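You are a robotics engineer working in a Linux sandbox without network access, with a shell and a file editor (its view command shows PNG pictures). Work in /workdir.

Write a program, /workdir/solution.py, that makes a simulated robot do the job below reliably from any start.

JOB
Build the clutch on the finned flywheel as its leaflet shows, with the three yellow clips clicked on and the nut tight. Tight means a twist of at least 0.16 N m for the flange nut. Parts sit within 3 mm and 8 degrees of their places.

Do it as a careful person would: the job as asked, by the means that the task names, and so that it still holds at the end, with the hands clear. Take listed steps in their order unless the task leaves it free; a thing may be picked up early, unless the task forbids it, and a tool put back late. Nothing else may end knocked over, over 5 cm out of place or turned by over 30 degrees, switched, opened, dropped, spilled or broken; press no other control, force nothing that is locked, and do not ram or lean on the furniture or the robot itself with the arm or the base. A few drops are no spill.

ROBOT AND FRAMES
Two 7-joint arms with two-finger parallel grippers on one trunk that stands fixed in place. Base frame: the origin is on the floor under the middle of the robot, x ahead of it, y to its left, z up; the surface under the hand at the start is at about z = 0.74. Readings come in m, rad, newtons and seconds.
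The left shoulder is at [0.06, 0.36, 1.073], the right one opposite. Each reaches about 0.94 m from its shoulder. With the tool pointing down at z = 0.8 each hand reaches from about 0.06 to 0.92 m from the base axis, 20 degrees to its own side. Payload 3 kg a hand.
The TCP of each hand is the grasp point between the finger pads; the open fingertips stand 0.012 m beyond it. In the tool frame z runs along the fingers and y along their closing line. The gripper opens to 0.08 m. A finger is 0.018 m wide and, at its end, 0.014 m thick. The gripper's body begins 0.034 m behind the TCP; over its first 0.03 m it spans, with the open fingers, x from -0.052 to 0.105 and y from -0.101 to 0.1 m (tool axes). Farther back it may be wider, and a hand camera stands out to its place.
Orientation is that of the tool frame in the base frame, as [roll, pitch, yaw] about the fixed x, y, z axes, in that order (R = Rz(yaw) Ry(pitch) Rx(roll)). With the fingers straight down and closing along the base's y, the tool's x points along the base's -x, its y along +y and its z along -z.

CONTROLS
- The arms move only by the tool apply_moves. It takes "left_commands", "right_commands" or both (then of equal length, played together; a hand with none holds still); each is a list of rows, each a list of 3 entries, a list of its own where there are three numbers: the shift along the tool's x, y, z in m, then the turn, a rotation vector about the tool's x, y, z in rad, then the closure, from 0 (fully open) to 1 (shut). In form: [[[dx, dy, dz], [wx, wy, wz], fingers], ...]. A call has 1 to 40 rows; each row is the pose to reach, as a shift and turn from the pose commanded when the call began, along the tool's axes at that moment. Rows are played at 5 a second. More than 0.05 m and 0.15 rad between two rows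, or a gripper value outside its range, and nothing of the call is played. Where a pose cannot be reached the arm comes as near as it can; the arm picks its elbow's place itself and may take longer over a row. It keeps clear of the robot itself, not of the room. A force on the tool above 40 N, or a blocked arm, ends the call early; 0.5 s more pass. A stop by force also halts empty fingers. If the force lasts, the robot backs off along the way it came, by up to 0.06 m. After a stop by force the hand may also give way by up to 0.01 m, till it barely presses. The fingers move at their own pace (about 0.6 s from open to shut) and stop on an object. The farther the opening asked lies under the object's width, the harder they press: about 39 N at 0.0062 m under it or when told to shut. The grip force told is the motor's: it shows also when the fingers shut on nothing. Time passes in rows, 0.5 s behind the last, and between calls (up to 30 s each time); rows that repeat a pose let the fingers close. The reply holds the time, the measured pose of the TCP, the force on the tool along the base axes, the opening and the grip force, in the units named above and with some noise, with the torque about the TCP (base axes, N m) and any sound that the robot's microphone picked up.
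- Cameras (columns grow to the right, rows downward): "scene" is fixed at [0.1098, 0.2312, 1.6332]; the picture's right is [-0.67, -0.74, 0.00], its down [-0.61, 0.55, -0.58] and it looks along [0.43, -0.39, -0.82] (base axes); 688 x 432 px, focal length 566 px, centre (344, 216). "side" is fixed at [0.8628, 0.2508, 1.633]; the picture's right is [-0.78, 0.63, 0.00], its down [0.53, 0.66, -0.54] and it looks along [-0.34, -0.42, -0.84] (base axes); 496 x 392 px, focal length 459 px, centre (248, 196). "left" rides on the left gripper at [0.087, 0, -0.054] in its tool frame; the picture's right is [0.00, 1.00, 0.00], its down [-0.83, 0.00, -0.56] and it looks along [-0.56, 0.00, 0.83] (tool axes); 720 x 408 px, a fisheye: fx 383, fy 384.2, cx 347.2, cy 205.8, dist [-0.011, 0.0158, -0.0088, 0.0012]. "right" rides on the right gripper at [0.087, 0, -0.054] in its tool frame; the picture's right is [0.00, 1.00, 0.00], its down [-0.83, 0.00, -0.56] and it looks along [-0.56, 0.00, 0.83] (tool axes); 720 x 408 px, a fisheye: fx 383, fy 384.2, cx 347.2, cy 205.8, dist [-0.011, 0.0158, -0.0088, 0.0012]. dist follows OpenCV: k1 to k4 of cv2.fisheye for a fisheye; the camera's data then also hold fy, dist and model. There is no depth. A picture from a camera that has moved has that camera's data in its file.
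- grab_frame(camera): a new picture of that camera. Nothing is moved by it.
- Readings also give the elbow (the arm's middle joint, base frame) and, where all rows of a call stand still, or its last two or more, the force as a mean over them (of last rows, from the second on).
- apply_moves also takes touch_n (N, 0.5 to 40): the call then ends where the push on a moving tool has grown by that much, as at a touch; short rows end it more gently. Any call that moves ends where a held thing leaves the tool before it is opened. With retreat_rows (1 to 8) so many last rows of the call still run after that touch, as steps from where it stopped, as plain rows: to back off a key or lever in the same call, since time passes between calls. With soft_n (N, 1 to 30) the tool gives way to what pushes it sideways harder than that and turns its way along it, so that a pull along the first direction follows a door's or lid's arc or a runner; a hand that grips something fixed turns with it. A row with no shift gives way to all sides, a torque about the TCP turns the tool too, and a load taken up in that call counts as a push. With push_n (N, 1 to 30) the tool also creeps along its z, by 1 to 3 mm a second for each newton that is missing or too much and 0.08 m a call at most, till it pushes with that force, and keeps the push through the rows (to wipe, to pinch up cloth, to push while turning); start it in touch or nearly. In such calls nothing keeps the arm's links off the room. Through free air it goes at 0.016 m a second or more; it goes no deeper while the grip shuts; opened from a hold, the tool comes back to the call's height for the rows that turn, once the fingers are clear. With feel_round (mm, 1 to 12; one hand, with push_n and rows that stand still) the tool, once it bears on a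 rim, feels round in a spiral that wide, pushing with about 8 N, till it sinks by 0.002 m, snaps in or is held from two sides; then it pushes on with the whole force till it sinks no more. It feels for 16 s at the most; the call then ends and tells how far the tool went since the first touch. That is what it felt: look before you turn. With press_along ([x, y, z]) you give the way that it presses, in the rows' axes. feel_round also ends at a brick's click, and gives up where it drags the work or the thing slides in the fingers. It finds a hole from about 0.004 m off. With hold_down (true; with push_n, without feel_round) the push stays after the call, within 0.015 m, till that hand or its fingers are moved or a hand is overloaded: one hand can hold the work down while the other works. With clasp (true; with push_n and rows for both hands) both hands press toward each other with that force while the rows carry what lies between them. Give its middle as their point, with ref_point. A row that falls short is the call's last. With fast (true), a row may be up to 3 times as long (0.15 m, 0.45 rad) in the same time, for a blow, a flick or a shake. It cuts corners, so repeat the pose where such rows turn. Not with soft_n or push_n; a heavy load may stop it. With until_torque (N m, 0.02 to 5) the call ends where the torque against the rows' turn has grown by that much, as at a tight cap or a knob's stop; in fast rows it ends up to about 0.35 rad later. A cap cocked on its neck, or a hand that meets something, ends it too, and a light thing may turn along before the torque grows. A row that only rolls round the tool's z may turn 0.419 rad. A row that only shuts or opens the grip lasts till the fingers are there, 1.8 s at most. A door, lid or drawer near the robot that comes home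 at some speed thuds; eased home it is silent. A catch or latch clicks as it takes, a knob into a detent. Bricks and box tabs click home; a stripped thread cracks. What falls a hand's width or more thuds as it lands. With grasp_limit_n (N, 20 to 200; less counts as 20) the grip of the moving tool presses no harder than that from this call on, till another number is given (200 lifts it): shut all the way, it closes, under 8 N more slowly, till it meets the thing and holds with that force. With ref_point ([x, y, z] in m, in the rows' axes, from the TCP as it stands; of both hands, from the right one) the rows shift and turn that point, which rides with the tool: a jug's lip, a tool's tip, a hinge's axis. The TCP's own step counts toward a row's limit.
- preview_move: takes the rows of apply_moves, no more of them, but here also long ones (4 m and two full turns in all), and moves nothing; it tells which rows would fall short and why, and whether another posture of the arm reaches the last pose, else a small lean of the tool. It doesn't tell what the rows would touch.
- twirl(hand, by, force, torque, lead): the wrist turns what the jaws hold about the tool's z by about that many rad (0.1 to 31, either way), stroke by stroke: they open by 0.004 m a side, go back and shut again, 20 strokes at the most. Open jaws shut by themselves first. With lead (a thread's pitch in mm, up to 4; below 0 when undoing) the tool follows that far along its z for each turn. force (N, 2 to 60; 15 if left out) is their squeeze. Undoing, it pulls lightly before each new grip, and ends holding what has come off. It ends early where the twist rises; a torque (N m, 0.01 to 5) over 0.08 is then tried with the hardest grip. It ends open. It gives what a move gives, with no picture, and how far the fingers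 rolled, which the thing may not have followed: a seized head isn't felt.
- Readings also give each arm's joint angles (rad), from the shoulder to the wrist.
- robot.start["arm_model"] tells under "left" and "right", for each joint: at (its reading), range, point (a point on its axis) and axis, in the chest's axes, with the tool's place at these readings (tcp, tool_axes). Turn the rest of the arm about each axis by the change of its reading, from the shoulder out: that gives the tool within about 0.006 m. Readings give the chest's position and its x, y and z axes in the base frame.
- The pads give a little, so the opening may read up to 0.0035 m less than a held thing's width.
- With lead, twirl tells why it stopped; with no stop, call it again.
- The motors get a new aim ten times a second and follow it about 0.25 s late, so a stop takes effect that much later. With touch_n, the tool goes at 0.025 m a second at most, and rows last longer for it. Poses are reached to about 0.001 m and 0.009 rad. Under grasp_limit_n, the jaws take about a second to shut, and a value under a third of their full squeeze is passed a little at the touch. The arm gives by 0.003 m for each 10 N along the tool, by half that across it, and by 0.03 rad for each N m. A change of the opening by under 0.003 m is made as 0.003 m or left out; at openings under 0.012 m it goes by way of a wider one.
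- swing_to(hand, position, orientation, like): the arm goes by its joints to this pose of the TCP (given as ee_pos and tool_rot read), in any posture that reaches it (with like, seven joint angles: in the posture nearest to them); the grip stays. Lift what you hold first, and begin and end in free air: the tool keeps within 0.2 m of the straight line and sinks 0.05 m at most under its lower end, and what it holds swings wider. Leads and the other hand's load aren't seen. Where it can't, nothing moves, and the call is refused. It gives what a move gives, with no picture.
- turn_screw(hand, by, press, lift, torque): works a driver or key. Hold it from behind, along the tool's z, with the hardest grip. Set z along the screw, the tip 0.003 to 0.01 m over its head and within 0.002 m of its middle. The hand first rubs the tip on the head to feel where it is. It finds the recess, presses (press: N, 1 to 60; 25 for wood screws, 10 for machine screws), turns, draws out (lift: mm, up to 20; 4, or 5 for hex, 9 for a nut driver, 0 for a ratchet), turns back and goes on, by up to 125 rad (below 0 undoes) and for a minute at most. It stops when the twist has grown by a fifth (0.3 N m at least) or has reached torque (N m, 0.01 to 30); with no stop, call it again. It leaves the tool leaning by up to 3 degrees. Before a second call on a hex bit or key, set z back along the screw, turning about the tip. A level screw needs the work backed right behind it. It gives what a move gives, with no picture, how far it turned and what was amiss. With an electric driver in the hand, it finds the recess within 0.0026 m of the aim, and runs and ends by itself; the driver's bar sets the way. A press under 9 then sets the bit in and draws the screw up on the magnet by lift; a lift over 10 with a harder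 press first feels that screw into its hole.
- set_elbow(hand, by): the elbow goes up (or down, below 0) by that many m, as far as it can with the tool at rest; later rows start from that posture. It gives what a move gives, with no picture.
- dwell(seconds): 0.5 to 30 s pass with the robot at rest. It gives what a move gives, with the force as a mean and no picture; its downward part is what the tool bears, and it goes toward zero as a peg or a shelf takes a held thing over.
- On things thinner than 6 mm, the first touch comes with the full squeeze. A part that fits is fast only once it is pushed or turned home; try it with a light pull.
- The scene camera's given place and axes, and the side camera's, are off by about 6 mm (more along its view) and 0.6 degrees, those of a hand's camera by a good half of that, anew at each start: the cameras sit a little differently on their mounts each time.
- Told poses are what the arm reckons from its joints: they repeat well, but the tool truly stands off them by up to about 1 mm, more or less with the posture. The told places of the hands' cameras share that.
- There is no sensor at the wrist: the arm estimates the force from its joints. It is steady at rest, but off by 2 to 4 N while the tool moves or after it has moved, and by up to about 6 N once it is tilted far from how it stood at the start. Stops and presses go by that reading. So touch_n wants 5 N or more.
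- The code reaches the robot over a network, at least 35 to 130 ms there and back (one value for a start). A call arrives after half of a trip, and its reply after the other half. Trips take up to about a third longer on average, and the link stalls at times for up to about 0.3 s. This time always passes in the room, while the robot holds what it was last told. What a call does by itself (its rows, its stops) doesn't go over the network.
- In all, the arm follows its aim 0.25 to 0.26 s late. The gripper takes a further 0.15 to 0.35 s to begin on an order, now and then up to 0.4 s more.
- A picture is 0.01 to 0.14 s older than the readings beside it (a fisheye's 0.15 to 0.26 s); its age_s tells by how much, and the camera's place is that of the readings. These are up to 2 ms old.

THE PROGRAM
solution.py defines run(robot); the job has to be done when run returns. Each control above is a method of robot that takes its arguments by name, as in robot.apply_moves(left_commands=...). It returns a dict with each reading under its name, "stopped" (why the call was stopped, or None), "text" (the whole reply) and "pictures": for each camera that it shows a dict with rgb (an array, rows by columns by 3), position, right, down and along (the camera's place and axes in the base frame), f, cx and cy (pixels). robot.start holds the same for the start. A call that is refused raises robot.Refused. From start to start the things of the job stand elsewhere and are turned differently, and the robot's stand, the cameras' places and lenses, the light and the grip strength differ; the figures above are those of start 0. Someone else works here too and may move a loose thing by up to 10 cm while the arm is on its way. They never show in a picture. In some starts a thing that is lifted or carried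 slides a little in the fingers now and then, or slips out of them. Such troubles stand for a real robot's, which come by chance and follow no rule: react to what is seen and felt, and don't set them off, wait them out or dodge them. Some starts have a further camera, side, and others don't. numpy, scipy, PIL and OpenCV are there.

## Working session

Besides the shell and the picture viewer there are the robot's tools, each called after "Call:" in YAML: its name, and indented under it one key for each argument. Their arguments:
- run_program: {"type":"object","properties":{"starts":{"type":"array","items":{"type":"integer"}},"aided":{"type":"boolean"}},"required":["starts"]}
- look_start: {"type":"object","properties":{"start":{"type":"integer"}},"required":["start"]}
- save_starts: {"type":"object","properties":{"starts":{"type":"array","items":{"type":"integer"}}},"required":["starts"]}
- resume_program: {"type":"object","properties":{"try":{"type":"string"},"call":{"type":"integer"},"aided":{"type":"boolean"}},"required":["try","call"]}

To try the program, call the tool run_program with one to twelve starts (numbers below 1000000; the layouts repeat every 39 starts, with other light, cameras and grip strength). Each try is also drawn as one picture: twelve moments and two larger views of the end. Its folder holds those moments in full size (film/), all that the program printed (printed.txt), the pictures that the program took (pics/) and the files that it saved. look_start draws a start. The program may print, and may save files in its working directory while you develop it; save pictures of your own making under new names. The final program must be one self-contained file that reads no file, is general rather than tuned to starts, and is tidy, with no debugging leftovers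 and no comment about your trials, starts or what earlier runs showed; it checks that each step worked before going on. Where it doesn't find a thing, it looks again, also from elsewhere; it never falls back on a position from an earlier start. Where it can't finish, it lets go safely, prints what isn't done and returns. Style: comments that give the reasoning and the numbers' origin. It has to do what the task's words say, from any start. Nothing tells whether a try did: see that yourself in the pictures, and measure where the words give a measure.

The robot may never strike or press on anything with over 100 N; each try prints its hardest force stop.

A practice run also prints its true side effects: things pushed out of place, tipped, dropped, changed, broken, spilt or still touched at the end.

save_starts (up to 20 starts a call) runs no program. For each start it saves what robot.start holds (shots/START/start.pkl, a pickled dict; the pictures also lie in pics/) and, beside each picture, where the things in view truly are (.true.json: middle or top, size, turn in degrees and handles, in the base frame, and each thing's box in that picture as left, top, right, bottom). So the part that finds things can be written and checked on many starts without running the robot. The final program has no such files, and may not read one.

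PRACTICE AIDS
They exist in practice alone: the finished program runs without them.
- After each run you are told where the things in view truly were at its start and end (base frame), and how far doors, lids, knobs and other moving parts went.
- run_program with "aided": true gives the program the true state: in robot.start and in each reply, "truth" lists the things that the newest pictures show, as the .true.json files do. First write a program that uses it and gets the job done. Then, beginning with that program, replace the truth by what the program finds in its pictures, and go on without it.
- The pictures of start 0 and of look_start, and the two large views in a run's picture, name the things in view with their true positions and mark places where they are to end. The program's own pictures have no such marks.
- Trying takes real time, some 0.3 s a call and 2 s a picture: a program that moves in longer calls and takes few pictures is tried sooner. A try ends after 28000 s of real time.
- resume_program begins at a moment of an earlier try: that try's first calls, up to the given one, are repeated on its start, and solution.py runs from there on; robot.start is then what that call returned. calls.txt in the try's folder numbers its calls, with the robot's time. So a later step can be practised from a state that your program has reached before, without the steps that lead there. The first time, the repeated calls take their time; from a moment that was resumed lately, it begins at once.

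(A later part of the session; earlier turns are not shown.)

```bash
cd /workdir && sed -n 470,906p src/70_job.py
```

```text
                    hand.move(back_to(self.free_height(hand), hand.pos, hand.yaw, lean), pace=0.015)

    def staging(self):
        """A point between the flywheel and the robot's middle, near which parts are put down."""
        return (self.bench.flywheel.middle + (0.5, -0.1 if self.worker is self.hands[1] else 0.1, 0)) / 2

    def prepare(self):
        """Find everything, see that a hand can work all round the flywheel, and measure that closely."""
        bench = self.bench
        self.survey()
        if any(map(bench.missing, KIT)):
            self.survey(again=True)
        self.look_at_shims()
        self.find_fallen()
        flywheel = bench.flywheel
        for part in bench.loose:        # a drum that has fallen onto the flywheel hides it, and cannot be tipped off
            if part.shape is DRUM and apart(part.middle, flywheel.middle) < DISC.radius + DRUM.radius / 2:
                self.fetch(part, self.staging(), lambda drum: True)
        by_nearness = sorted(self.hands, key=lambda h: apart(h.shoulder, flywheel.middle) - 0.1 * (h is self.worker))
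        able = [hand for hand in by_nearness if can_work(bench, hand, flywheel.middle)]
        self.worker = hand = (able or by_nearness)[0]
        if not able or self.flywheel_in_the_way():
            self.move_flywheel(flywheel.middle)
        self.use(hand)
        hand.set_jaws(WIDE)
        # A first picture from higher up finds the flywheel. Three more, from all round, calibrate the camera.
        views = []
        for i, turn in enumerate((-0.7,) if hand in self.calibrated else (-0.7, -2.1, 0.7, 2.1)):
            yaw = hand.mid_yaw(flywheel.middle) - hand.out * turn
            self.travel(hand, flywheel.middle + (0.1 + 0.04 * (i == 0)) * UP + 0.015 * heading(yaw), yaw)
            views.append(hand.look())
            if i == 0:
                self.locate_flywheel(views[0])
        if hand not in self.calibrated:
            flywheel.pose = calibrate(hand, views, flywheel.shape, flywheel.pose)
            if match(views, flywheel.shape, flywheel.pose) < 0.55:
                raise Trouble("the pictures of the flywheel do not agree")
            bench.level = flywheel.pose.pos[2]
            self.calibrated.append(hand)

    def flywheel_in_the_way(self):
        return any(in_the_way(self.bench, part, self.hands) is self.bench.flywheel for part in self.bench.loose)

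    def move_flywheel(self, near):
        """Take it to a place that stays good even if it is set down 10 mm off."""
        def suits(flywheel):
            return can_work(self.bench, self.worker, flywheel.middle + (0.01, 0, 0)) and not self.flywheel_in_the_way()

        self.examine(self.bench.flywheel, self.grip_to_fetch(self.bench.flywheel))
        self.fetch(self.bench.flywheel, near, suits)

    def grip_to_fetch(self, part):
        return fetching_grip(self.bench, part, sorted(self.hands, key=lambda hand: hand is not self.worker))

    def fetch(self, part, near, suits):
        """Move a part that has been examined, with either hand and leaning if need be."""
        grip = self.grip_to_fetch(part)
        if not grip:
            raise Trouble(f"no hand can get at the {part.shape.name}")
        self.take(part, grip)
        self.put_down(grip.hand, near, suits)

    def mount(self, shape):
        """Get one more part of this kind onto the flywheel, or at least nearer to it."""
        bench, hand = self.bench, self.worker
        parts = [part for part in bench.loose if part.shape is shape]
        hand.snapped = False
        self.moves += 1
        if self.moves % 12 == 0:        # even a part on its head and out of reach takes only half as many
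            raise Trouble("moving parts about does not help")
        if bench.missing(shape):
            # It may have fallen onto the flywheel: onto a seat, or else beside one.
            if any(self.make_sure(shape, seat) for seat in free_seats(bench, shape)):
                return
            bench.ghosts.clear()        # or a closer look may have missed it
            self.tip_flywheel()
            raise Trouble(f"a {shape.name} was not to be seen on the table")
        part = min(parts, key=lambda p: (not straight_on(bench, p, hand), apart(p.middle, bench.flywheel.middle)))
        plan = straight_on(bench, part, hand)
        self.examine(part, plan[0] if plan else self.grip_to_fetch(part))
        plan = straight_on(bench, part, hand)       # the closer look may change it
        if not plan:
            other = in_the_way(bench, part, self.hands)
            if other is bench.flywheel:
                return self.move_flywheel(other.middle)
            if other:
                self.examine(other, self.grip_to_fetch(other))
            return self.fetch(other or part, self.staging(), lambda p: straight_on(bench, p, hand))
        grip, seat = plan
        self.take(part, grip)
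        try:
            self.put_on(part, seat)
        except Slid as slid:
            print(f"Putting it back, as {slid}.")
            bench.note(pending=None)
            self.put_down(hand, self.staging(), lambda p: straight_on(bench, p, hand))

    def put_on(self, part, seat):
        """Each kind of part has its own way in, which returns False where the part lands on the pin's tip instead."""
        bench, hand, shape = self.bench, self.worker, part.shape
        insert = {SHIM: self.drop_shim, SHOE: self.lower_shoe, CLIP: self.click_clip,
                  BUSH: self.lower_bush, DRUM: self.lower_drum, NUT: self.start_nut}[shape]
        # The yaw is chosen once: so low, a turn to another one would sweep the fingers through the shaft.
        hand.load.yaw = seat_yaw(bench, shape, seat, hand.load.grip)[1]
        self.bring_over(seat)
        if not any(insert(self.line_up(seat)) for _ in range(2)):
            raise Trouble(f"the {shape.name} would not go on")
        bench.loose.remove(part)
        self.release(hand, hand.opening + 8 * MM)
        bench.note(pending=(shape, seat))
        if not self.make_sure(shape, seat):
            raise Trouble(f"the {shape.name} is not on its seat")

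    def tip_flywheel(self):
        """Tip it over its rim, so that what lies loose on it slides off. Seated parts stay on their pins.

        It is tipped along the jaws' closing line; across that line it would only swivel between the pads.
        """
        bench, hand, flywheel = self.bench, self.worker, self.bench.flywheel
        obstacles = bench.obstacles(flywheel)

        def path(grip, toward):
            # The arm gives by 2 mm under the flywheel's weight, which is to rest on the rim.
            rim, hinge = flywheel.middle + DISC.radius * heading(toward), heading(toward + np.pi / 2)
            return [Pose(rim - 2 * MM * UP, spin(angle * hinge)) @ Pose(-rim) @ tool_pose(*grip.stance(flywheel))
                    for angle in np.linspace(0, SLOPE, 13)]

        def rate(cost, grip, toward):
            # What slides off lands 25 mm beyond the rim. It gets by best where no pivot pin stands.
            poses, landing = path(grip, toward), flywheel.middle + (DISC.radius + 0.025) * heading(toward)
            if (np.linalg.norm(bench.bare - landing, axis=1).min() > 0.02
                    or min(hand.room(obstacles, pose, grip.hold.width) for pose in poses[::3]) < 5 * MM
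                    or np.linalg.norm(hand.wrist(poses[-1]) - hand.shoulder) > REACH
                    or not hand.can_follow(hand.posture(*grip.stance(flywheel)), poses)):
                return np.inf
            return (cost + abs(wrap(toward - flywheel.yaw - 1.7, TURN / 3))
                    + 100 * max(0.04 - np.linalg.norm((obstacles - landing)[:, :2], axis=1).min(), 0)
                    + sum(2 + 2 * np.cos(toward - earlier) for earlier in self.tipped))

        plans = [(cost, grip, grip.stance(flywheel)[1] + side)
                 for cost, grip in grips(bench, flywheel, [hand]) for side in (np.pi / 2, -np.pi / 2)]
        rated = [(rate(*plan), *plan[1:]) for plan in plans]
        cost, grip, toward = min(rated, key=lambda plan: plan[0], default=[np.inf] * 3)
        if cost == np.inf:
            return self.move_flywheel(self.staging())
        self.take(flywheel, grip)
        self.tipped.append(toward)
        poses = path(grip, toward)
        self.go(hand, poses[0].pos + 2 * MM * UP, pace=0.005)
        hand.pass_through(poses + poses[-1:] * 4 + poses[::-1])
        self.check(hand, poses[0].pos)
        self.release(hand, grip.opening)

    def measure_flywheel(self, view):
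        """It stands loose, and each part that goes on may shift it by a millimetre or two."""
        flywheel, shape = self.bench.flywheel, self.bench.flywheel.shape
        start = Pose.flat(np.append(flywheel.middle[:2], self.bench.level), flywheel.yaw)
        flywheel.pose = fit([view], shape, start, spread(2, 0.2, 0, 0.03), (8, 5, 3, 2, 2))
        if match([view], shape, flywheel.pose) < 0.45:
            self.locate_flywheel(view)
            if self.worker.load and abs(wrap(flywheel.yaw - start.yaw)) > 0.15:
                raise Trouble("the flywheel has been turned")

    def aim(self, seat):
        """The TCP's place with the load on its seat, its place with the load 3 mm over the pin or stud, and the yaw."""
        load, target = self.worker.load, self.bench.flywheel.pose @ seat
        shape, yaw = load.part.shape, load.yaw
        if shape is SHOE:       # it turns a little as the jaws close, and has to meet two pins
            yaw += wrap(target.yaw - (Pose(axes=tool_axes(yaw)) @ load.held).yaw)
        goal = load.tcp_for(target.pos, yaw)
        top = PIVOT_TOP if shape in (SHIM, SHOE, CLIP) else STUD_TOP
        return goal, np.append(goal[:2], self.bench.level + (top + 3) * MM + load.hang(0.0)), yaw

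    def bring_over(self, seat):
        """Carry the load to beside the flywheel, see there whether it has slid, and go in to above its seat."""
        bench, hand = self.bench, self.worker
        shape, centre = hand.load.part.shape, bench.flywheel.middle
        middle = (bench.flywheel.pose @ seat)(shape.middle)
        outward = heading(bearing((middle if shape in (SHIM, SHOE, CLIP) else hand.pos) - centre))
        _, above, yaw = self.aim(seat)
        beside = self.carry(hand, above + (beside_flywheel(shape) - apart(middle, centre)) * outward + 2 * MM * UP, yaw)
        bench.pending = (shape, seat)       # should it slip out from here on, it may well land on its seat
        if beside:
            view = hand.look()
            self.measure_load(hand, view)
            if shape is not DRUM:       # which may hide it from here
                self.measure_flywheel(view)
            _, above, yaw = self.aim(seat)
            self.rise(hand, above[2] + 4 * MM)
            self.go(hand, np.append(above[:2], hand.pos[2]), yaw, pace=0.012)
        else:
            self.travel(hand, above, yaw)

    def line_up(self, seat):
        """Bring the load exactly over the pin or stud that it goes onto. Returns the TCP's place once it is seated.

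        Part and flywheel are measured in the same picture, so that what is left of the camera's error cancels.
        """
        hand = self.worker
        self.rise(hand, self.aim(seat)[1][2])
        for _ in range(4):
            view = hand.look()
            self.measure_load(hand, view)
            self.measure_flywheel(view)
            goal, above, yaw = self.aim(seat)
            # Only a picture from just above the pin counts. 0.012 rad is 0.35 mm at a shoe's guide pin.
            low = hand.pos[2] < above[2] + 6 * MM
            if low and apart(goal, hand.pos) < 0.4 * MM and abs(yaw - hand.yaw) < 0.012:
                break
            if not low or apart(goal, hand.pos) > 1.5 * MM or abs(yaw - hand.yaw) > 0.008:
                self.go(hand, np.append(goal[:2], max(hand.pos[2], above[2])), yaw)
            if not low:
                self.go(hand, above, pace=0.005, touch_n=8)
            hand.settle(above)
        return goal

    def lower(self, pos, pace=0.002, touch_n=6):
        """Go down to pos till something is felt; returns by how much the hand stays above it."""
        self.worker.move(np.append(self.worker.pos[:2], pos[2]), pace=pace, touch_n=touch_n)
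        self.check_load(self.worker)
        return self.worker.pos[2] - pos[2]

    def drop_shim(self, goal):
        # The shim falls the rest of the way down its pivot.
        self.lower((self.bench.level + OVER_GUIDES + TIP) * UP, touch_n=9)
        return self.worker.pos[2] - goal[2] < (PIVOT_TOP - DISC_TOP - 1.5) * MM

    def lower_shoe(self, goal):
        # 2.5 mm above its seat the gripper's body is still 3 mm clear of the stud.
        # The pivot's chamfer guides it the last half millimetre, which takes some 6 N.
        short = self.lower(goal + 2.5 * MM * UP, touch_n=13)
        if short > 1.5 * MM:
            self.worker.ease()
        # A fingertip that meets the next shoe stops it 5 mm short, but on both its pins; the guide pin's tip, 7 mm.
        return short < 5.8 * MM

    def click_clip(self, goal):
        hand = self.worker
        # It meets its pin 3.5 mm above the seat, and snaps on at 25 N or less.
        if self.lower(goal, 0.001, 5) > 5 * MM:
            return False
        for force in (28, 32):
            if not hand.snapped:
                hand.press_slowly(force)
        return True

    def lower_bush(self, goal):
        hand = self.worker
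        # The shaft's shoulder would stop it 30 mm above its seat. Once past that, it may be a push fit.
        if self.lower(goal, 0.003, 10) > 26 * MM:
            return False
        hand.press(20, 10)
        hand.ease()
        return True

    def lower_drum(self, goal):
        hand = self.worker
        # Its bore meets the bush 18 mm above the seat, and may be a push fit on it.
        if self.lower(goal, 0.003) > 21 * MM:
            return False
        hand.press(28, 16)
        hand.ease()
        return True

    def start_nut(self, goal):
        # The stud's tip enters it by 3 mm before the thread begins, 7.5 mm above the seat.
        # Where it catches on the tip's chamfer, a firmer push guides it in.
        if self.lower(goal, 0.001, 5) > 8.7 * MM and self.lower(goal, 0.001, 11) > 9.5 * MM:
            return False
        self.worker.roll(STROKE, LEAD * STROKE)
        return True

    def find_on_seat(self, shape, seat, yaw=None):
        """The pose, on the flywheel, of a part that is on its seat or has stuck on its way down to it; else None.

        yaw is the turn of a nut or drum, if that is known.
        """
        view, flywheel = self.worker.look(), self.bench.flywheel
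        self.measure_flywheel(view)
        behind, poses = (assembly(self.bench.seated), flywheel.pose), []
        for height in np.arange(0, SHAFT_TOP - COLLAR_TOP + 1 if shape is BUSH else PIVOT_TOP - DISC_TOP, 2) * MM:
            pose = flywheel.pose @ seat.nudged(np.r_[height * UP, 0, 0, 0])
            if shape in (DRUM, NUT):
                pose = turn_to_match([view], shape, pose) if yaw is None else Pose.flat(pose.pos, yaw)
            poses.append(fit([view], shape, pose, spread(0.3, 2, 0.02, 0.05 * bool(shape.period)), behind=behind))
            if shape is SHIM and height:        # it may have jammed aslant on its pin
                poses += [fit([view], shape, Pose(pose.pos, spin(0.5 * heading(way))), spread(0.3, 2, 0.15),
                              behind=behind) for way in ALL_ROUND[::3]]
        pose = likeliest([view], shape, poses, behind)
        if believed(view, shape, pose, 0.6, behind):
            return flywheel.pose.inverse() @ pose

    def make_sure(self, shape, seat):
        """See that the part is home, else bring it home; then note it there."""
        bench, hand = self.bench, self.worker
        self.use(hand)
        # A clip that has not clicked stands only 2 mm proud. Unless it was heard to snap, it is pushed once more.
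        unsure = shape is CLIP and not hand.snapped
        for attempt in range(4):        # each further look is from another side
            yaw = hand.mid_yaw(bench.flywheel.middle) + STROKE / 2 if shape is NUT else hand.yaw
            if attempt:
                yaw += 0.7 * np.sign(hand.mid_yaw(bench.flywheel.middle) - yaw)
            self.travel(hand, bench.flywheel.middle + 0.11 * UP + 0.015 * heading(yaw), yaw)
            found = self.find_on_seat(shape, seat)
            if not found and attempt:
                bench.note(pending=None)
                if shape is NUT:
                    self.clear_stud()
                return False
            if not found:
                continue
            if shape is NUT:
                found = self.screw_down(found, seat)
            # A part gets half of the 8 degrees allowed, and 2 mm of the 3, as a height is measured to a millimetre.
            home = found.pos[2] - seat.pos[2] < 2 * MM and found.tilt < 0.07 and not unsure
            # A shim that hangs lower on its pin than the fingertips can follow is taken down by the shoe.
            if home or shape is NUT or shape is SHIM and found.pos[2] < OVER_GUIDES:
                bench.note(seated=(shape, Pose.flat(np.append(found.pos[:2], seat.pos[2]), found.yaw)))
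                self.moves = 0
                return True
            self.push_home(shape, found)
            # If there is still no snap, another clip may be the loose one: the flywheel's thirds look alike.
            for other, there in bench.seated:
                if unsure and other is CLIP and not hand.snapped:
                    self.push_home(CLIP, there)
            unsure = False
        raise Trouble(f"the {shape.name} does not go home")

    def push_home(self, shape, found):
        """Push with the fingertips on a part that stands proud of its seat."""
        bench, hand = self.bench, self.worker
        # Where the fingertips go, and how far apart: astride of a hub or a pin, else shut on top.
        point, opening = {DRUM: ((0, 0, DRUM_WEB), 40), BUSH: ((0, 0, BUSH_FLANGE), 23), SHIM: ((0, 0, 8), 12),
                          CLIP: ((0, 0, CLIP_TOP), 0), SHOE: ((*27 * heading(0.7)[:2], SHOE_TOP), 0)}[shape]
        tips = (bench.flywheel.pose @ Pose.flat(found.pos, found.yaw))(np.array(point) * MM)
        yaw = hand.yaw + np.pi / 2 if shape in (DRUM, BUSH) else bearing(bench.flywheel.middle - tips)
        hand.set_jaws(opening * MM)
        self.travel(hand, tips, hand.wound(yaw, tips))
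        self.lower(tips + TIP * UP, 0.004)
        if shape is SHIM:
            self.drop_shim(tips)
        elif shape is CLIP:
            hand.press_slowly(30)
        else:
            hand.press(28 if shape is DRUM else 15, 14)
            hand.ease()
        self.release(hand, 30 * MM + opening * MM)

    def clear_stud(self):
        """A nut that is not seen square on the stud may sit cocked on its tip. If the jaws meet it, take it off."""
        hand, nut = self.worker, Part(NUT, Pose(self.bench.flywheel.middle + (STUD_TOP - 5) * MM * UP))
        grip = Grip(hand, Hold((0, 0, 3), [], 44, 19), hand.mid_yaw(nut.middle) - STROKE / 2, 0.0)
        pos, yaw, _ = grip.stance(nut)
        hand.set_jaws(grip.opening)
        self.travel(hand, pos, yaw)
        self.lower(pos, 0.004)
        hand.set_jaws(0.0)
        if hand.opening < 14 * MM:      # the bare stud
            return self.release(hand, grip.opening)
        hand.roll(-STROKE, -LEAD * STROKE)
        hand.load = Load(nut, grip, hand.pose.inverse() @ nut.pose)
        hand.load.width = min(hand.opening, 19 * MM)        # it may yet turn its flats to the jaws
        raise Trouble("the nut sat cocked on the stud")

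    def screw_down(self, nut, seat):
        """Turn the nut stroke by stroke till it is tight. Poses are on the flywheel."""
        bench, hand = self.bench, self.worker
        hand.set_jaws(30 * MM)
        idle = []
        for _ in range(18):         # its 7.5 mm take 9 strokes
            top_yaw, there = hand.mid_yaw(bench.flywheel.middle) + STROKE / 2, bench.flywheel.pose @ nut
            yaw = top_yaw + wrap(there.yaw + np.pi / 2 - top_yaw, TURN / 6)
            self.go(hand, there.pos + (5 * MM + TIP) * UP, yaw, pace=0.005)
            self.grip_nut()
            idle.append(hand.torque[2])
            if nut.pos[2] - seat.pos[2] > 2.5 * MM:     # a stroke is 0.83 mm, so this one cannot bring it home
                hand.roll(STROKE, LEAD * STROKE)
            elif self.pull_tight(np.median(idle)):
                self.release(hand, 30 * MM)
                return nut
            hand.set_jaws(30 * MM)
            # What is left of a push would sink the fingertips onto the drum's hub as they turn back.
            hand.roll(np.round((hand.yaw - top_yaw) / (TURN / 6)) * TURN / 6, -4 * MM)
            nut = self.find_on_seat(NUT, seat, hand.yaw + np.pi / 2)
            if not nut:
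                raise Trouble("the nut is not to be seen on the stud")
        raise Trouble("the nut does not get tight")

    def grip_nut(self):
        """Shut the jaws on the flats. Off them, their width tells how far to turn, but not which way."""
        hand = self.worker
        for way in (1, -1, 1, -1):
            hand.set_jaws(0.0)
            width = hand.opening + 0.5 * MM         # what the pads give
            if 17 * MM < width < 19.7 * MM:
                return
            hand.set_jaws(30 * MM)
            hand.roll(way * (TURN / 12 - np.arccos(min(width / (22 * MM), 1))))     # the corners are 22 mm apart
        raise Trouble("the jaws do not meet the nut's flats")

    def pull_tight(self, idle):
        """One more stroke; True if it took enough twist. idle is what the torque reads with no load.

        The flywheel stands loose and turns along at 0.1 N m. Pushed onto the table with 16 N it holds
        about 0.35 N m, and its slipping then keeps the thread from harm. The torque's reading is off by up to
        0.3 N m, so it counts only if the pictures show that the flywheel did slip in a last, slow turn.
        """
        hand = self.worker
        hand.roll(STROKE - 0.3, step=0.13, wait=6, push_n=16, until_torque=0.3)
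        before = self.locate_by_drum(hand.look())
        if hand.opening < 15 * MM:
            raise Trouble("the nut has left the fingers")
        hand.roll(0.25, step=0.03, wait=6, push_n=16)
        twist = hand.torque[2] - idle
        hand.roll(-0.01)
        hand.ease()
        after = self.locate_by_drum(hand.look())
        # The drum's holes show its turn to 0.01 rad. The pads and the arm take up to half of the hand's turn.
        return bool(before and after and twist > TIGHT and wrap(before.yaw - after.yaw, DRUM.period) > 0.09)


def run(robot):
    """Build the clutch, or say what is not done; either way end with the hands empty and clear."""
    job = Job(robot)
    try:
        job.build()
        print("The clutch is built.")
    except (Trouble, robot.Refused) as trouble:
        job.let_go()
        missing = [f"{len(seats) - job.bench.count_seated(shape)} x {shape.name}"
                   for shape, seats in SEATS.items() if job.bench.count_seated(shape) < len(seats)]
        print(f"Given up, as {trouble}. Not done: {', '.join(missing)}.")
    for hand in job.hands:
        try:
            job.park(hand)
        except (Trouble, robot.Refused) as trouble:
            print(f"While drawing back: {trouble}.")
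```

```bash
cd /workdir && cat src/40_hand.py; cat tmp/d3.py
```

```text
# ---------------------------------------------------------------------------
# The arms
# ---------------------------------------------------------------------------

STILL = ((0, 0, 0), (0, 0, 0))      # a row with no shift and no turn
REACH = 0.695           # shoulder to wrist; the arm is straight at 0.72
FOLDED = 0.225          # and its elbow comes to its stop at 0.215
PARKED = np.array([0.38, 0.36, 1.05])       # high in front of its shoulder, a hand is out of the other's way and view
HOVER = 0.855           # the TCP's height from which a hand comes down to a part: 0.115 m above the table


def descent(pos, yaw, lean):
    """The poses on the way down to a stance, along the tool's axis."""
    return [tool_pose(at, yaw, lean) for at in np.linspace(back_to(max(HOVER, pos[2]), pos, yaw, lean), pos, 6)]


class Hand:
    """One arm with its gripper and camera. Its yaw is counted on past a full turn, as the last joint is."""

    def __init__(self, robot, side):
        self.robot, self.side = robot, side
        self.out = 1 if side == "left" else -1          # the way along y to its own side
        start = robot.start
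        self.model = {k: np.array(v) for k, v in start["arm_model"][side].items()}
        self.chest = Pose(start["chest position"], np.array(start["chest axes"]).T)
        self.shoulder = self.chest(self.model["point"][0])
        self.snapped = False    # set when a snap is heard while this hand works
        self.read(start)
        self.told_mount = self.mount = self.pose.inverse() @ camera_pose(start["pictures"][side])
        self.yaw, self.lean = bearing(self.pose.axes[:, 1]) - np.pi / 2, 0.0
        self.closure = float(np.clip(1 - self.opening / WIDE, 0, 1))
        self.wood = None        # the table's chroma to this hand's camera
        self.load = None

    def read(self, reply):
        mine = lambda name: np.array(reply[f"{self.side}_{name}"], float)
        self.pose = Pose(mine("ee_pos"), Rotation.from_euler("xyz", mine("tool_rot")).as_matrix())
        self.opening, self.joints = float(mine("opening")), mine("joint angles")
        self.force, self.torque = mine("contact_force"), mine("torque")
        self.stopped = reply["stopped"]
        self.snapped |= any(line.startswith("heard") and "snap" in line for line in reply["text"].splitlines())

    @property
    def pos(self):
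        return self.pose.pos

    def look(self):
        """A picture is up to 0.26 s old, so the arm first rests for longer than that."""
        self.read(self.robot.dwell(seconds=0.5))
        return View(self, self.robot.grab_frame(camera=self.side)["pictures"][self.side])

    def play(self, rows, **options):
        """Play rows of (shift, turn) with the jaws as they were last told."""
        rows = [[[float(v) for v in shift], [float(v) for v in turn], self.closure] for shift, turn in rows]
        self.read(self.robot.apply_moves(**{f"{self.side}_commands": rows}, **options))

    def follow(self, stances, **options):
        """Pass through these stances (position, yaw, lean), one in each row. False if it was stopped."""
        for batch in (stances[i:i + 40] for i in range(0, len(stances), 40)):
            start = self.pose
            # What the tool stands off its nominal attitude is taken out on the way.
            slack = Rotation.from_matrix(tool_axes(self.yaw, self.lean).T @ start.axes).as_rotvec()
            turns = [start.axes.T @ tool_axes(yaw, lean) @ spin(left * slack)
                     for (_, yaw, lean), left in zip(batch, np.linspace(1, 0, len(batch) + 1)[1:])]
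            self.play([((stance[0] - start.pos) @ start.axes, Rotation.from_matrix(turn).as_rotvec())
                       for stance, turn in zip(batch, turns)], **options)
            _, self.yaw, self.lean = batch[-1]
            if self.stopped:
                self.take_attitude()
                return False
        return True

    def pass_through(self, poses):
        """The same for any poses of the tool, which has to end in the attitude in which it began."""
        steps = [self.pose.inverse() @ pose for pose in poses]
        self.play([(step.pos, Rotation.from_matrix(step.axes).as_rotvec()) for step in steps])

    def turn_to(self, yaw, lean):
        """How far the tool has to turn for this attitude."""
        return abs(yaw - self.yaw) + abs(lean - self.lean)

    def shares(self, length, yaw, lean, pace):
        """For each row of a move, the share of it that is then done.

        It eases in and out, with rows up to 1.3 times the mean; so 0.11 rad keeps under the limit of 0.15.
        """
        slack = Rotation.from_matrix(tool_axes(self.yaw, self.lean).T @ self.pose.axes).magnitude()
        angle = self.turn_to(yaw, lean) + slack
        shares = np.linspace(0, 1, 1 + int(np.ceil(max(1, length / pace, angle / 0.11))))
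        return shares - 0.3 * np.sin(TURN * shares) / TURN

    def move(self, pos, yaw=None, lean=None, pace=0.02, **options):
        """Go straight to a stance; pace is the mean length of a row. False if it was stopped."""
        start = self.pos, self.yaw, self.lean
        end = pos, self.yaw if yaw is None else yaw, self.lean if lean is None else lean
        return self.follow([[a + share * (b - a) for a, b in zip(start, end)]
                            for share in self.shares(np.linalg.norm(pos - self.pos), *end[1:], pace)[1:]], **options)

    def roll(self, angle, sink=0.0, step=0.35, wait=0, **options):
        """Turn the upright tool clockwise, as seen from above, and go down by sink meanwhile."""
        shares = np.linspace(0, 1, 2 + int(abs(angle) / step))[1:]
        self.play([STILL] * wait + [((0, 0, s * sink), (0, 0, s * angle)) for s in shares], **options)
        self.take_attitude()

    def take_attitude(self):
        """Take yaw and lean from the readings; a lean within the arm's accuracy counts as none."""
        ahead = bearing(self.pose.axes[:, 1]) - np.pi / 2
        self.yaw = self.wound(ahead, self.pos)
        self.lean = np.round(np.arcsin(self.pose.axes[:, 2] @ heading(ahead)) / 0.05) * 0.05

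    def chain(self, joints):
        """The tool's pose at these joint angles, and each joint's axis and a point on it."""
        frame, axes, points = self.chest, [], []
        for turn, axis, point in zip(joints - self.model["at"], self.model["axis"], self.model["point"]):
            axes.append(frame.axes @ axis)
            points.append(frame(point))
            frame = frame @ Pose(point, spin(turn * axis)) @ Pose(-point)
        return frame @ Pose(self.model["tcp"], self.model["tool_axes"].T), np.array(axes), np.array(points)

    def toward(self, joints, goal, free=1):
        """Joint angles that bring the tool nearer to this pose, by the least motion of the free joints."""
        tool, axes, points = self.chain(joints)
        miss = np.r_[goal.pos - tool.pos, Rotation.from_matrix(goal.axes @ tool.axes.T).as_rotvec()]
        effect = np.c_[np.cross(axes, tool.pos - points), axes].T * free
        return joints + np.clip(np.linalg.lstsq(effect, miss, rcond=0.01)[0], -0.4, 0.4)

    def posture(self, pos, yaw, lean):
        """Joint angles for this stance with the upper arm untwisted, which keeps the elbow on top."""
        ahead, goal = bearing(pos - self.shoulder), tool_pose(pos, yaw, lean)
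        # The first guess points the arm at the place, with the elbow bent as for the middle of the table.
        joints = np.array([-self.out * ahead, 0.4, 0, 2.0, 0, 0.75, -self.out * (ahead - yaw)])
        for _ in range(10):
            joints = self.toward(joints, goal, free=(1, 1, 0, 1, 1, 1, 1))
        return np.clip(joints, *self.model["range"].T)

    def can_follow(self, joints, poses):
        """Whether rows through these poses keep the joints off their stops, and the elbow off the wall.

        In rows all joints share a turn of the tool, which swings the elbow by 30 mm for each rad.
        The wall stands 0.17 m beside the shoulder, and the forearm takes 0.11 m of that.
        """
        def outward(joints):
            return self.out * (self.chain(joints)[2][3, 1] - self.shoulder[1])

        most = max(outward(joints), 0.035) + 5 * MM
        for pose in poses:
            joints = self.toward(joints, pose)
            if outward(joints) > most or (joints != np.clip(joints, *self.model["range"].T)).any():
                return False
        return True

    def swing(self, pos, yaw, lean):
        """Go by the joints. Over many straight moves the elbow would wander, and a wall stands close beside it."""
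        try:
            self.read(self.robot.swing_to(
                hand=self.side, position=pos.tolist(), like=self.posture(pos, yaw, lean).tolist(),
                orientation=Rotation.from_matrix(tool_axes(yaw, lean)).as_euler("xyz").tolist()))
        except self.robot.Refused:
            self.move(pos, yaw, lean)
        self.take_attitude()

    def settle(self, pos):
        """Take out the last half millimetre that friction in the joints leaves."""
        for _ in range(2):
            if apart(pos, self.pos) > 0.4 * MM:
                self.move(self.pos + 0.7 * (pos - self.pos))

    def press(self, force, rows):
        """Push along the fingers with this force, for so many rows of 0.2 s."""
        self.play([STILL] * rows, push_n=force)

    def press_slowly(self, force):
        """Go along the fingers at 5 mm a second till this force is felt, after which the hand gives way by itself.

        For a snap fit: a controlled push would lunge forward as its resistance drops away.
        """
        self.play([((0, 0, depth * MM), STILL[1]) for depth in range(1, 26)], touch_n=force)

    def ease(self):
        """Take a push off again: the arm gives 0.3 mm for each newton."""
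        self.play([((0, 0, -0.3 * MM * max(self.force[2], 0)), STILL[1])] * 2)

    def set_jaws(self, opening):
        """The first row lasts till the fingers are there; two more let the grip settle."""
        self.closure = float(np.clip(1 - opening / WIDE, 0, 1))
        self.play([STILL] * 3)
        if self.stopped:        # a fingertip that catches on an edge halts them, and the hand then gives way
            self.play([STILL] * 3)

    def mid_yaw(self, pos):
        """The yaw at which the last joint is in the middle of its range."""
        return bearing(pos - self.shoulder) + self.out * self.model["range"][6].mean()

    def wound(self, yaw, pos):
        """The yaw, give or take whole turns, that lies nearest to that."""
        return self.mid_yaw(pos) + wrap(yaw - self.mid_yaw(pos))

    def yaw_range(self, pos):
        """The yaws that keep the last joint 0.2 rad off its stops."""
        half = np.ptp(self.model["range"][6]) / 2 - 0.2
        return self.mid_yaw(pos) - half, self.mid_yaw(pos) + half

    def can_descend(self, pos, yaw, lean):
        """Whether the arm gets above a stance and down to it: a slow but full test.

        At steep leans the wrist's joints come to their stops, and the arm would then swing its elbow out to the wall.
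        """
        poses = descent(pos, yaw, lean)
        joints = self.posture(poses[0].pos, yaw, lean)
        miss = poses[0].inverse() @ self.chain(joints)[0]
        return (np.linalg.norm(miss.pos) < 2 * MM and Rotation.from_matrix(miss.axes).magnitude() < 0.02
                and self.can_follow(joints, poses))

    def wrist(self, tool):
        """The wrist's centre lies 0.21 m behind the TCP and 0.088 m aside, toward the shoulder."""
        back = tool((0, 0, -0.21))
        aside = (self.shoulder - back) @ tool.axes * (1, 1, 0)
        return back + 0.088 * tool.axes @ aside / np.linalg.norm(aside)

    def stretch(self, pos, yaw, lean=0.0):
        """How far the wrist is from the shoulder; without end for a stance that is barred in another way."""
        (low, high), wrist = self.yaw_range(pos), self.wrist(tool_pose(pos, yaw, lean))
        arm = wrist - self.shoulder
        # A wrist that is below the shoulder has to come down past its height.
        folded = np.linalg.norm(arm * (1, 1, arm[2] > 0)) < FOLDED
        # It needs 0.09 m, and the other arm, which is parked meanwhile, 0.1 m.
        crowded = apart(wrist, (min(wrist[0], PARKED[0]), -self.out * PARKED[1])) < 0.24
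        return np.linalg.norm(arm) if low <= yaw <= high and not folded and not crowded else np.inf

    def room(self, points, tool, opening):
        """How near the hand and wrist come to any of these points, 30 mm counting as ample."""
        points = points[np.linalg.norm(points - tool((0, 0, -0.15)), axis=1) < 0.25]
        p = tool.inverse()(points) / MM
        p[:, 1] = abs(p[:, 1])
        half = opening / 2 / MM
        # One half of the gripper as boxes in the tool frame, in mm; then the flange behind it and the wrist.
        boxes = [((-9, 0, -6), (9, half + 14, 12)),          # fingers and what they close over
                 ((-11, 0, -34), (11, half + 27, -6)),       # their roots
                 ((-52, 0, -110), (40, 101, -34)),           # body
                 ((40, 0, -64), (105, 35, -34)),             # camera
                 ((40, 0, -110), (125, 35, -64))]
        gaps = [np.linalg.norm(np.maximum(np.maximum(low - p, p - high), 0), axis=1) for low, high in boxes]
        gaps.append(np.hypot(np.maximum(np.hypot(p[:, 0], p[:, 1]) - 65, 0), np.maximum(p[:, 2] + 110, 0)))
        gaps.append(np.linalg.norm(points - self.wrist(tool), axis=1) / MM - 90)
        return np.min(gaps, initial=30) * MM
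import sys,pickle
exec(open('/workdir/dev/replay.py').read())
class R: start=pickle.load(open('/workdir/shots/0/start.pkl','rb')); Refused=KeyError
j=Job(R); b=j.bench; b.fixtures=np.load('runs/072_start213/map.npz')['fixtures']; h=j.hands[1]
f=b.fixtures; near=f[(abs(f[:,0]-0.77)<0.03)&(f[:,1]<-0.4)&(f[:,2]>0.9)]; print('wall y',near[:,1].max())
place=np.array([0.7688,-0.535,0.74]); st=viewpoints(b,h,place)
for s in st: print(s, h.room(f,tool_pose(*s),WIDE), h.stretch(*s))
h.opening=WIDE; h.pose=tool_pose(*st[0]); h.yaw,h.lean=st[0][1:]; h.joints=h.posture(*st[0]); end=st[1]
hub = np.append(h.shoulder[:2] + (0.45, -0.2 * h.out), max(h.pos[2], end[0][2]))
routes = [[end]] + [[(at, np.clip(yaw, *h.yaw_range(at)), 0.0) for yaw in (h.yaw, end[1])] + [end] for at in (h.pos, end[0], hub, h.pos+0.12*UP)]
for route in routes:
    postures = [h.joints] + [h.posture(*s) for s in route]
    print('route')
    for leg in zip(postures,postures[1:]):
        ts=[h.chain(q)[0] for q in np.linspace(*leg, 2 + int(abs(leg[1] - leg[0]).max() / 0.1))]
        print('   room',[int(h.room(f,t,WIDE)/MM) for t in ts],'minz %.0f'%min((t.pos[2]-0.74)/MM for t in ts))
```

```bash
cd /workdir && cat dev/trace.py; cat dev/inject.py; cat tmp/k1.py tmp/pat.py; grep -h "route ->" runs/072_start213/log.txt | head -3 | cut -c1-300; for r in runs/07[0-2]_start*; do echo $r $(grep "route ->" $r/log.txt | grep -c "False"); done
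```

```text
# ---- development tracing ----
import re, json, functools, time, traceback, builtins
np.set_printoptions(suppress=True, linewidth=250)
_LOG = open('log.txt', 'w', buffering=1); _VIEWS = open('views.jsonl', 'w', buffering=1)
_S = dict(depth=0, n=0, pic=0, t=0, truth=[], known={}, job=None)
def log(*a): builtins.print('%4d %5.0f' % (_S['n'], _S['t']), ' ' * _S['depth'], *a, file=_LOG)
def print(*a): builtins.print(*a); log('PRINT', *a)
def mm(v): return np.round(np.array(v) * 1000, 1)
def ps(p): return '%s y%.1f t%.2f' % (mm(p.pos - [0, 0, 0.74]), np.degrees(p.yaw), p.tilt)
_KNOWN = ('hardest press', 't:', 'left_', 'right_', 'chest', 'left joints', 'right joints', 'stops so far', 'truth')
class _Robot:
    def __init__(s, r): s.r = r; s.start = r.start; s.Refused = r.Refused
    def __getattr__(s, k):
        def call(**kw):
            rep = getattr(s.r, k)(**kw); _S['n'] += 1; _S['t'] = rep.get('t', _S['t'])
            if k == 'grab_frame':
                _S['pic'] += 1; _S['truth'] = rep.get('truth', [])
                for t in _S['truth']:
                    old = _S['known'].setdefault(t['name'], [])
                    if not any(np.linalg.norm(np.array(o) - t['centre']) < 0.004 for o in old):
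                        old.append(t['centre'])
                        if _S['pic'] > 12 and t['centre'][2] < 0.775 + 0.03 * ('flywheel' in t['name']): log('   truth new', t['name'], t['centre'], t['yaw'], t['tilt'])
            elif k != 'dwell':
                side = 'left' if 'left_commands' in kw or kw.get('hand') == 'left' else 'right'
                opts = {a: b for a, b in kw.items() if 'commands' not in a} if k != 'swing_to' else 'swing'
                extra = [l[:110] for l in rep['text'].split('\n') if not l.startswith(_KNOWN)]
                hp = [l for l in rep['text'].split('\n') if l.startswith('hardest press')]
                if hp and max(map(float, re.findall(r'[0-9]+\.?[0-9]*', hp[0])), default=0) > 30: extra += [hp[0][:110]]
                log('.', side[0], mm(np.array(rep[side + '_ee_pos']) - [0, 0, 0.74]), 'o%.1f g%.0f' % (1000 * rep[side + '_opening'], rep[side + '_grasp_force']), 'F', rep[side + '_contact_force'], 'Tz', rep[side + '_torque'][2], 'e%d' % (1000 * rep[side + '_elbow'][1]), opts or '', extra or '')
            return rep
        return call
def _wrap(cls, name, before=None, after=None):
    f = getattr(cls, name)
    @functools.wraps(f)
    def g(*a, **k):
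        if before: log(name, before(*a, **k))
        _S['depth'] += 1
        try: r = f(*a, **k)
        finally: _S['depth'] -= 1
        if after: log(name + ' ->', after(r, *a, **k))
        return r
    setattr(cls, name, g)
_match = match
def match(views, shape, pose, behind=None):
    _S['m'] = m = _match(views, shape, pose, behind); return m
def _tr(shape, p):
    c = [t for t in _S['truth'] if shape.name in t['name']]
    if not c: return ''
    mid = p(shape.middle + [0, 0, shape.height / 2]); t = min(c, key=lambda t: np.linalg.norm(t['centre'] - mid))
    return 'TRUTH-est %s tilt %s' % (mm(t['centre'] - mid).round(0), t['tilt'])
def _look(r, h):
    j = _S['job']; b = j.bench; P = lambda p: (p.pos.tolist(), p.axes.tolist())
    _VIEWS.write(json.dumps(dict(pic=_S['pic'], call=_S['n'], side=h.side, opening=h.opening, pose=P(h.pose), mount=P(h.mount), told=P(h.told_mount), wood=h.wood and (h.wood.real, h.wood.imag), level=b.level,
        fw=b.flywheel and P(b.flywheel.pose), seated=[(s.name, P(p)) for s, p in b.seated], pending=b.pending and (b.pending[0].name, P(b.pending[1])), loose=[(p.shape.name, P(p.pose)) for p in b.loose], rack=b.rack and P(b.rack.pose), load=h.load and (h.load.part.shape.name, P(h.load.held)), truth=_S['truth'])) + '\n')
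    return 'pic %d yaw %.2f lean %.2f' % (_S['pic'], h.yaw, h.lean)
_g = lambda g, part: "%s %s " % (part.shape.name, ps(part.pose)) + ("%s yaw %.2f lean %.2f feel %d" % (g.hand.side, g.stance(part)[1], g.lean, g.hold.feel) if g else "no grip")
_wrap(Hand, 'look', None, _look)
_wrap(Handler, 'survey', lambda j, **k: k, lambda r, j, **k: 'fw %s; ' % ps(j.bench.flywheel.pose) + '; '.join('%s %s' % (p.shape.name, mm(p.middle[:2]).round()) for p in j.bench.loose))
_wrap(Bench, 'map_out', None, lambda r, b, v: np.savez('map.npz', fixtures=b.fixtures, bare=b.bare))
_wrap(Handler, 'look_at_shims', None, lambda r, j: ps(j.bench.rack.pose))
_wrap(Bench, 'find_rest', None, lambda r, b, v, s: '%s m%.2f %s' % (ps(r), match(v, SHIM, r), _tr(SHIM, r)))
_wrap(Handler, 'locate', None, lambda r, j, v, p, *a: '%s %s %s m%.2f %s' % (r, p.shape.name, ps(p.pose), _S['m'], _tr(p.shape, p.pose)))
_wrap(Handler, 'examine', lambda j, p, g: _g(g, p))
_wrap(Handler, 'take', lambda j, p, g: _g(g, p))
_wrap(Handler, 'put_down', lambda j, h, *a: h.load.part.shape.name)
_ml = Handler.measure_load
def _measure_load(j, h, v):
    import copy; w = copy.copy(v); w.clear = v.clear.copy(); l = h.load; sh = l.part.shape; old = l.held
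    try: _ml(j, h, v)
    finally: log('load', sh.name, mm(l.held(sh.middle)), 'shift', mm(l.held(sh.middle) - old(sh.middle)), 'tilt %.2f m%.2f' % ((v.tool @ l.held).tilt, _match([w], sh, v.tool @ l.held)), _tr(sh, v.tool @ l.held))
Handler.measure_load = _measure_load
_wrap(Job, 'prepare', lambda j: '', lambda r, j: '%s fw %s m%.2f mount %s' % (j.worker.side, ps(j.bench.flywheel.pose), _S['m'], mm(j.worker.mount.pos - j.worker.told_mount.pos)))
_wrap(Handler, 'study', lambda j, pl, sh, *a: '%s %s' % ([s.name for s in sh], mm(pl[:2])), lambda p, *a: p and '%s %s ax %s %s' % (p.shape.name, ps(p.pose), p.pose.axes[:, 2].round(2), _tr(p.shape, p.pose)))
_faw = find_any_way
def find_any_way(views, shape, spot):
    r = _faw(views, shape, spot); log('  any_way', shape.name, mm(spot[:2]), ps(r[0].pose), 'merit %.2f m%.2f' % (r[1], _match(views, shape, r[0].pose))); _S['m'] = r[1]; return r
_wrap(Handler, 'route', None, lambda r, *a: (len(r[0]), r[1]))
_wrap(Handler, 'carry', None, lambda r, *a: r)
_wrap(Handler, 'find_fallen', lambda j: 'spots %s' % ([mm(x[:2]).round().tolist() for x in j.bench.spots]))
_wrap(Job, 'tip_flywheel', lambda j: '')
_wrap(Job, 'clear_stud', lambda j: '')
_rf = refit
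def refit(view, shape, pose, doubt, way):
    r = _rf(view, shape, pose, doubt, way); log('  refit', shape.name, mm((r(shape.middle) - pose(shape.middle)) @ view.tool.axes), 'm%.2f' % _match([view], shape, r)); return r
_wrap(Job, 'push_home', lambda j, s, f: s.name)
_wrap(Job, 'fetch', lambda j, p, *a: p.shape.name)
_wrap(Job, 'mount', lambda j, s: '======== ' + s.name)
_wrap(Job, 'measure_flywheel', None, lambda r, j, *a: '%s m%.2f' % (ps(j.bench.flywheel.pose), _S['m']))
_wrap(Job, 'line_up', lambda j, s: '', lambda r, j, s: 'goal %s off %s' % (mm(r - [0, 0, 0.74]), mm(j.worker.pos - r)))
_wrap(Job, 'lower', None, lambda r, *a, **k: mm(r))
_wrap(Job, 'find_on_seat', None, lambda r, j, sh, seat, *a: '%s %s m%.2f %s' % (sh.name, r and '%s y%.1f t%.2f' % (mm(r.pos - seat.pos), np.degrees(r.yaw - seat.yaw), r.tilt), _S['m'], r and _tr(sh, j.bench.flywheel.pose @ r)))
_wrap(Handler, 'locate_by_drum', None, lambda r, j, v: r and ps(j.bench.flywheel.pose))
_wrap(Job, 'pull_tight', lambda j, i: i, lambda r, *a: r)
_wrap(Job, 'make_sure', lambda j, s, seat: s.name)
_init = Job.__init__
def _jinit(j, robot): _init(j, robot); _S['job'] = j
Job.__init__ = _jinit
_run = run
def run(robot):
    try: _run(_Robot(robot))
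    except Exception: log(traceback.format_exc()); builtins.print(traceback.format_exc()[-600:])

# ---- practice only: drop parts in awkward places ----
PATIENCE = 12
_I = dict(rng=None, plan=None)
KINDS = globals().get('KINDS', dict(aside=0.3, flywheel=0.35, near=0.35))
def _rng(j):
    if _I['rng'] is None:
        r = _I['rng'] = np.random.default_rng(int(abs(j.bench.flywheel.middle[:2].sum()) * 1e7))
        w = np.array(globals().get("WEIGHTS", [1,1,1,1.3,1.3,1.3,1.3,1.3,1.3,3,4,3]), float)
        _I['plan'] = {n: r.choice(list(KINDS), p=list(KINDS.values())) for n in r.choice(12, 3, replace=False, p=w/w.sum()).tolist()}
    return _I['rng']
def _due(j, kind): _rng(j); return _I['plan'].get(len(j.bench.seated)) == kind
def _drop(j, hand, what):
    print('INJECT', hand.load.part.shape.name, what, mm(hand.pos[:2]).round())
    _I['plan'].pop(len(j.bench.seated)); hand.set_jaws(hand.opening + 12 * MM); hand.move(hand.pos + 0.03 * UP); hand.set_jaws(0.0); j.check_load(hand)
_carry = Handler.carry
def _icarry(j, hand, pos, yaw, lean=0.0):
    r = _rng(j); b = j.bench; part = hand.load.part; sh = part.shape
    if part is not b.flywheel and _due(j, 'aside') and not hand.lean:
        for _ in range(20):
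            others = [p for p in b.loose if p is not part and not b.racked(p)]
            if r.random() < 0.6 or not others: what = 'rack'; at = b.rack.pose(np.append(r.uniform(-1, 1, 2) * (0.06 + 0.6 * sh.radius, 0.013 + 0.6 * sh.radius), 0))
            else: o = others[r.integers(len(others))]; what = o.shape.name; at = o.middle + heading(r.uniform(0, TURN)) * (o.shape.radius + 0.6 * sh.radius) * np.sqrt(r.random())
            at[2] = b.level + 0.03; y = np.clip(hand.yaw, *hand.yaw_range(at))
            if hand.stretch(at, y) < REACH - 0.02 and hand.room(b.fixtures, tool_pose(at, y), WIDE) > 0.02 and _carry(j, hand, at, y): _drop(j, hand, what)
    return _carry(j, hand, pos, yaw, lean)
Handler.carry = _icarry
_go = Handler.go
def _igo(j, hand, pos, yaw=None, lean=None, **o):
    if hand.load and j.bench.pending and o.get('pace') == 0.012 and yaw is not None:
        if _due(j, 'flywheel'): _go(j, hand, hand.pos + _rng(j).uniform(0.2, 0.95) * (pos - hand.pos), yaw, lean, **o); _drop(j, hand, 'flywheel')
        if _due(j, 'near'): d = _rng(j).uniform(0.5, 6); _go(j, hand, pos + d * MM * heading(_rng(j).uniform(0, TURN)), yaw, lean, **o); _drop(j, hand, 'near %.1f' % d)
    return _go(j, hand, pos, yaw, lean, **o)
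Handler.go = _igo

KINDS = dict(aside=0.1, flywheel=0.2, near=0.7)
WEIGHTS = [1,1,1,2,2,2,0.5,0.5,0.5,10,6,0.5]
PATIENCE = 7
   0     0    route -> (1, True)
   2     3    route -> (1, True)
   5     6    route -> (1, True)
runs/070_start194 4
runs/071_start202 0
runs/071_start203 0
runs/071_start204 0
runs/071_start205 0
runs/071_start206 3
runs/071_start207 0
runs/071_start208 3
runs/071_start209 0
runs/072_start210 11
runs/072_start211 1
runs/072_start212 0
runs/072_start213 24
runs/072_start214 0
runs/072_start215 3
runs/072_start216 5
runs/072_start217 0
```

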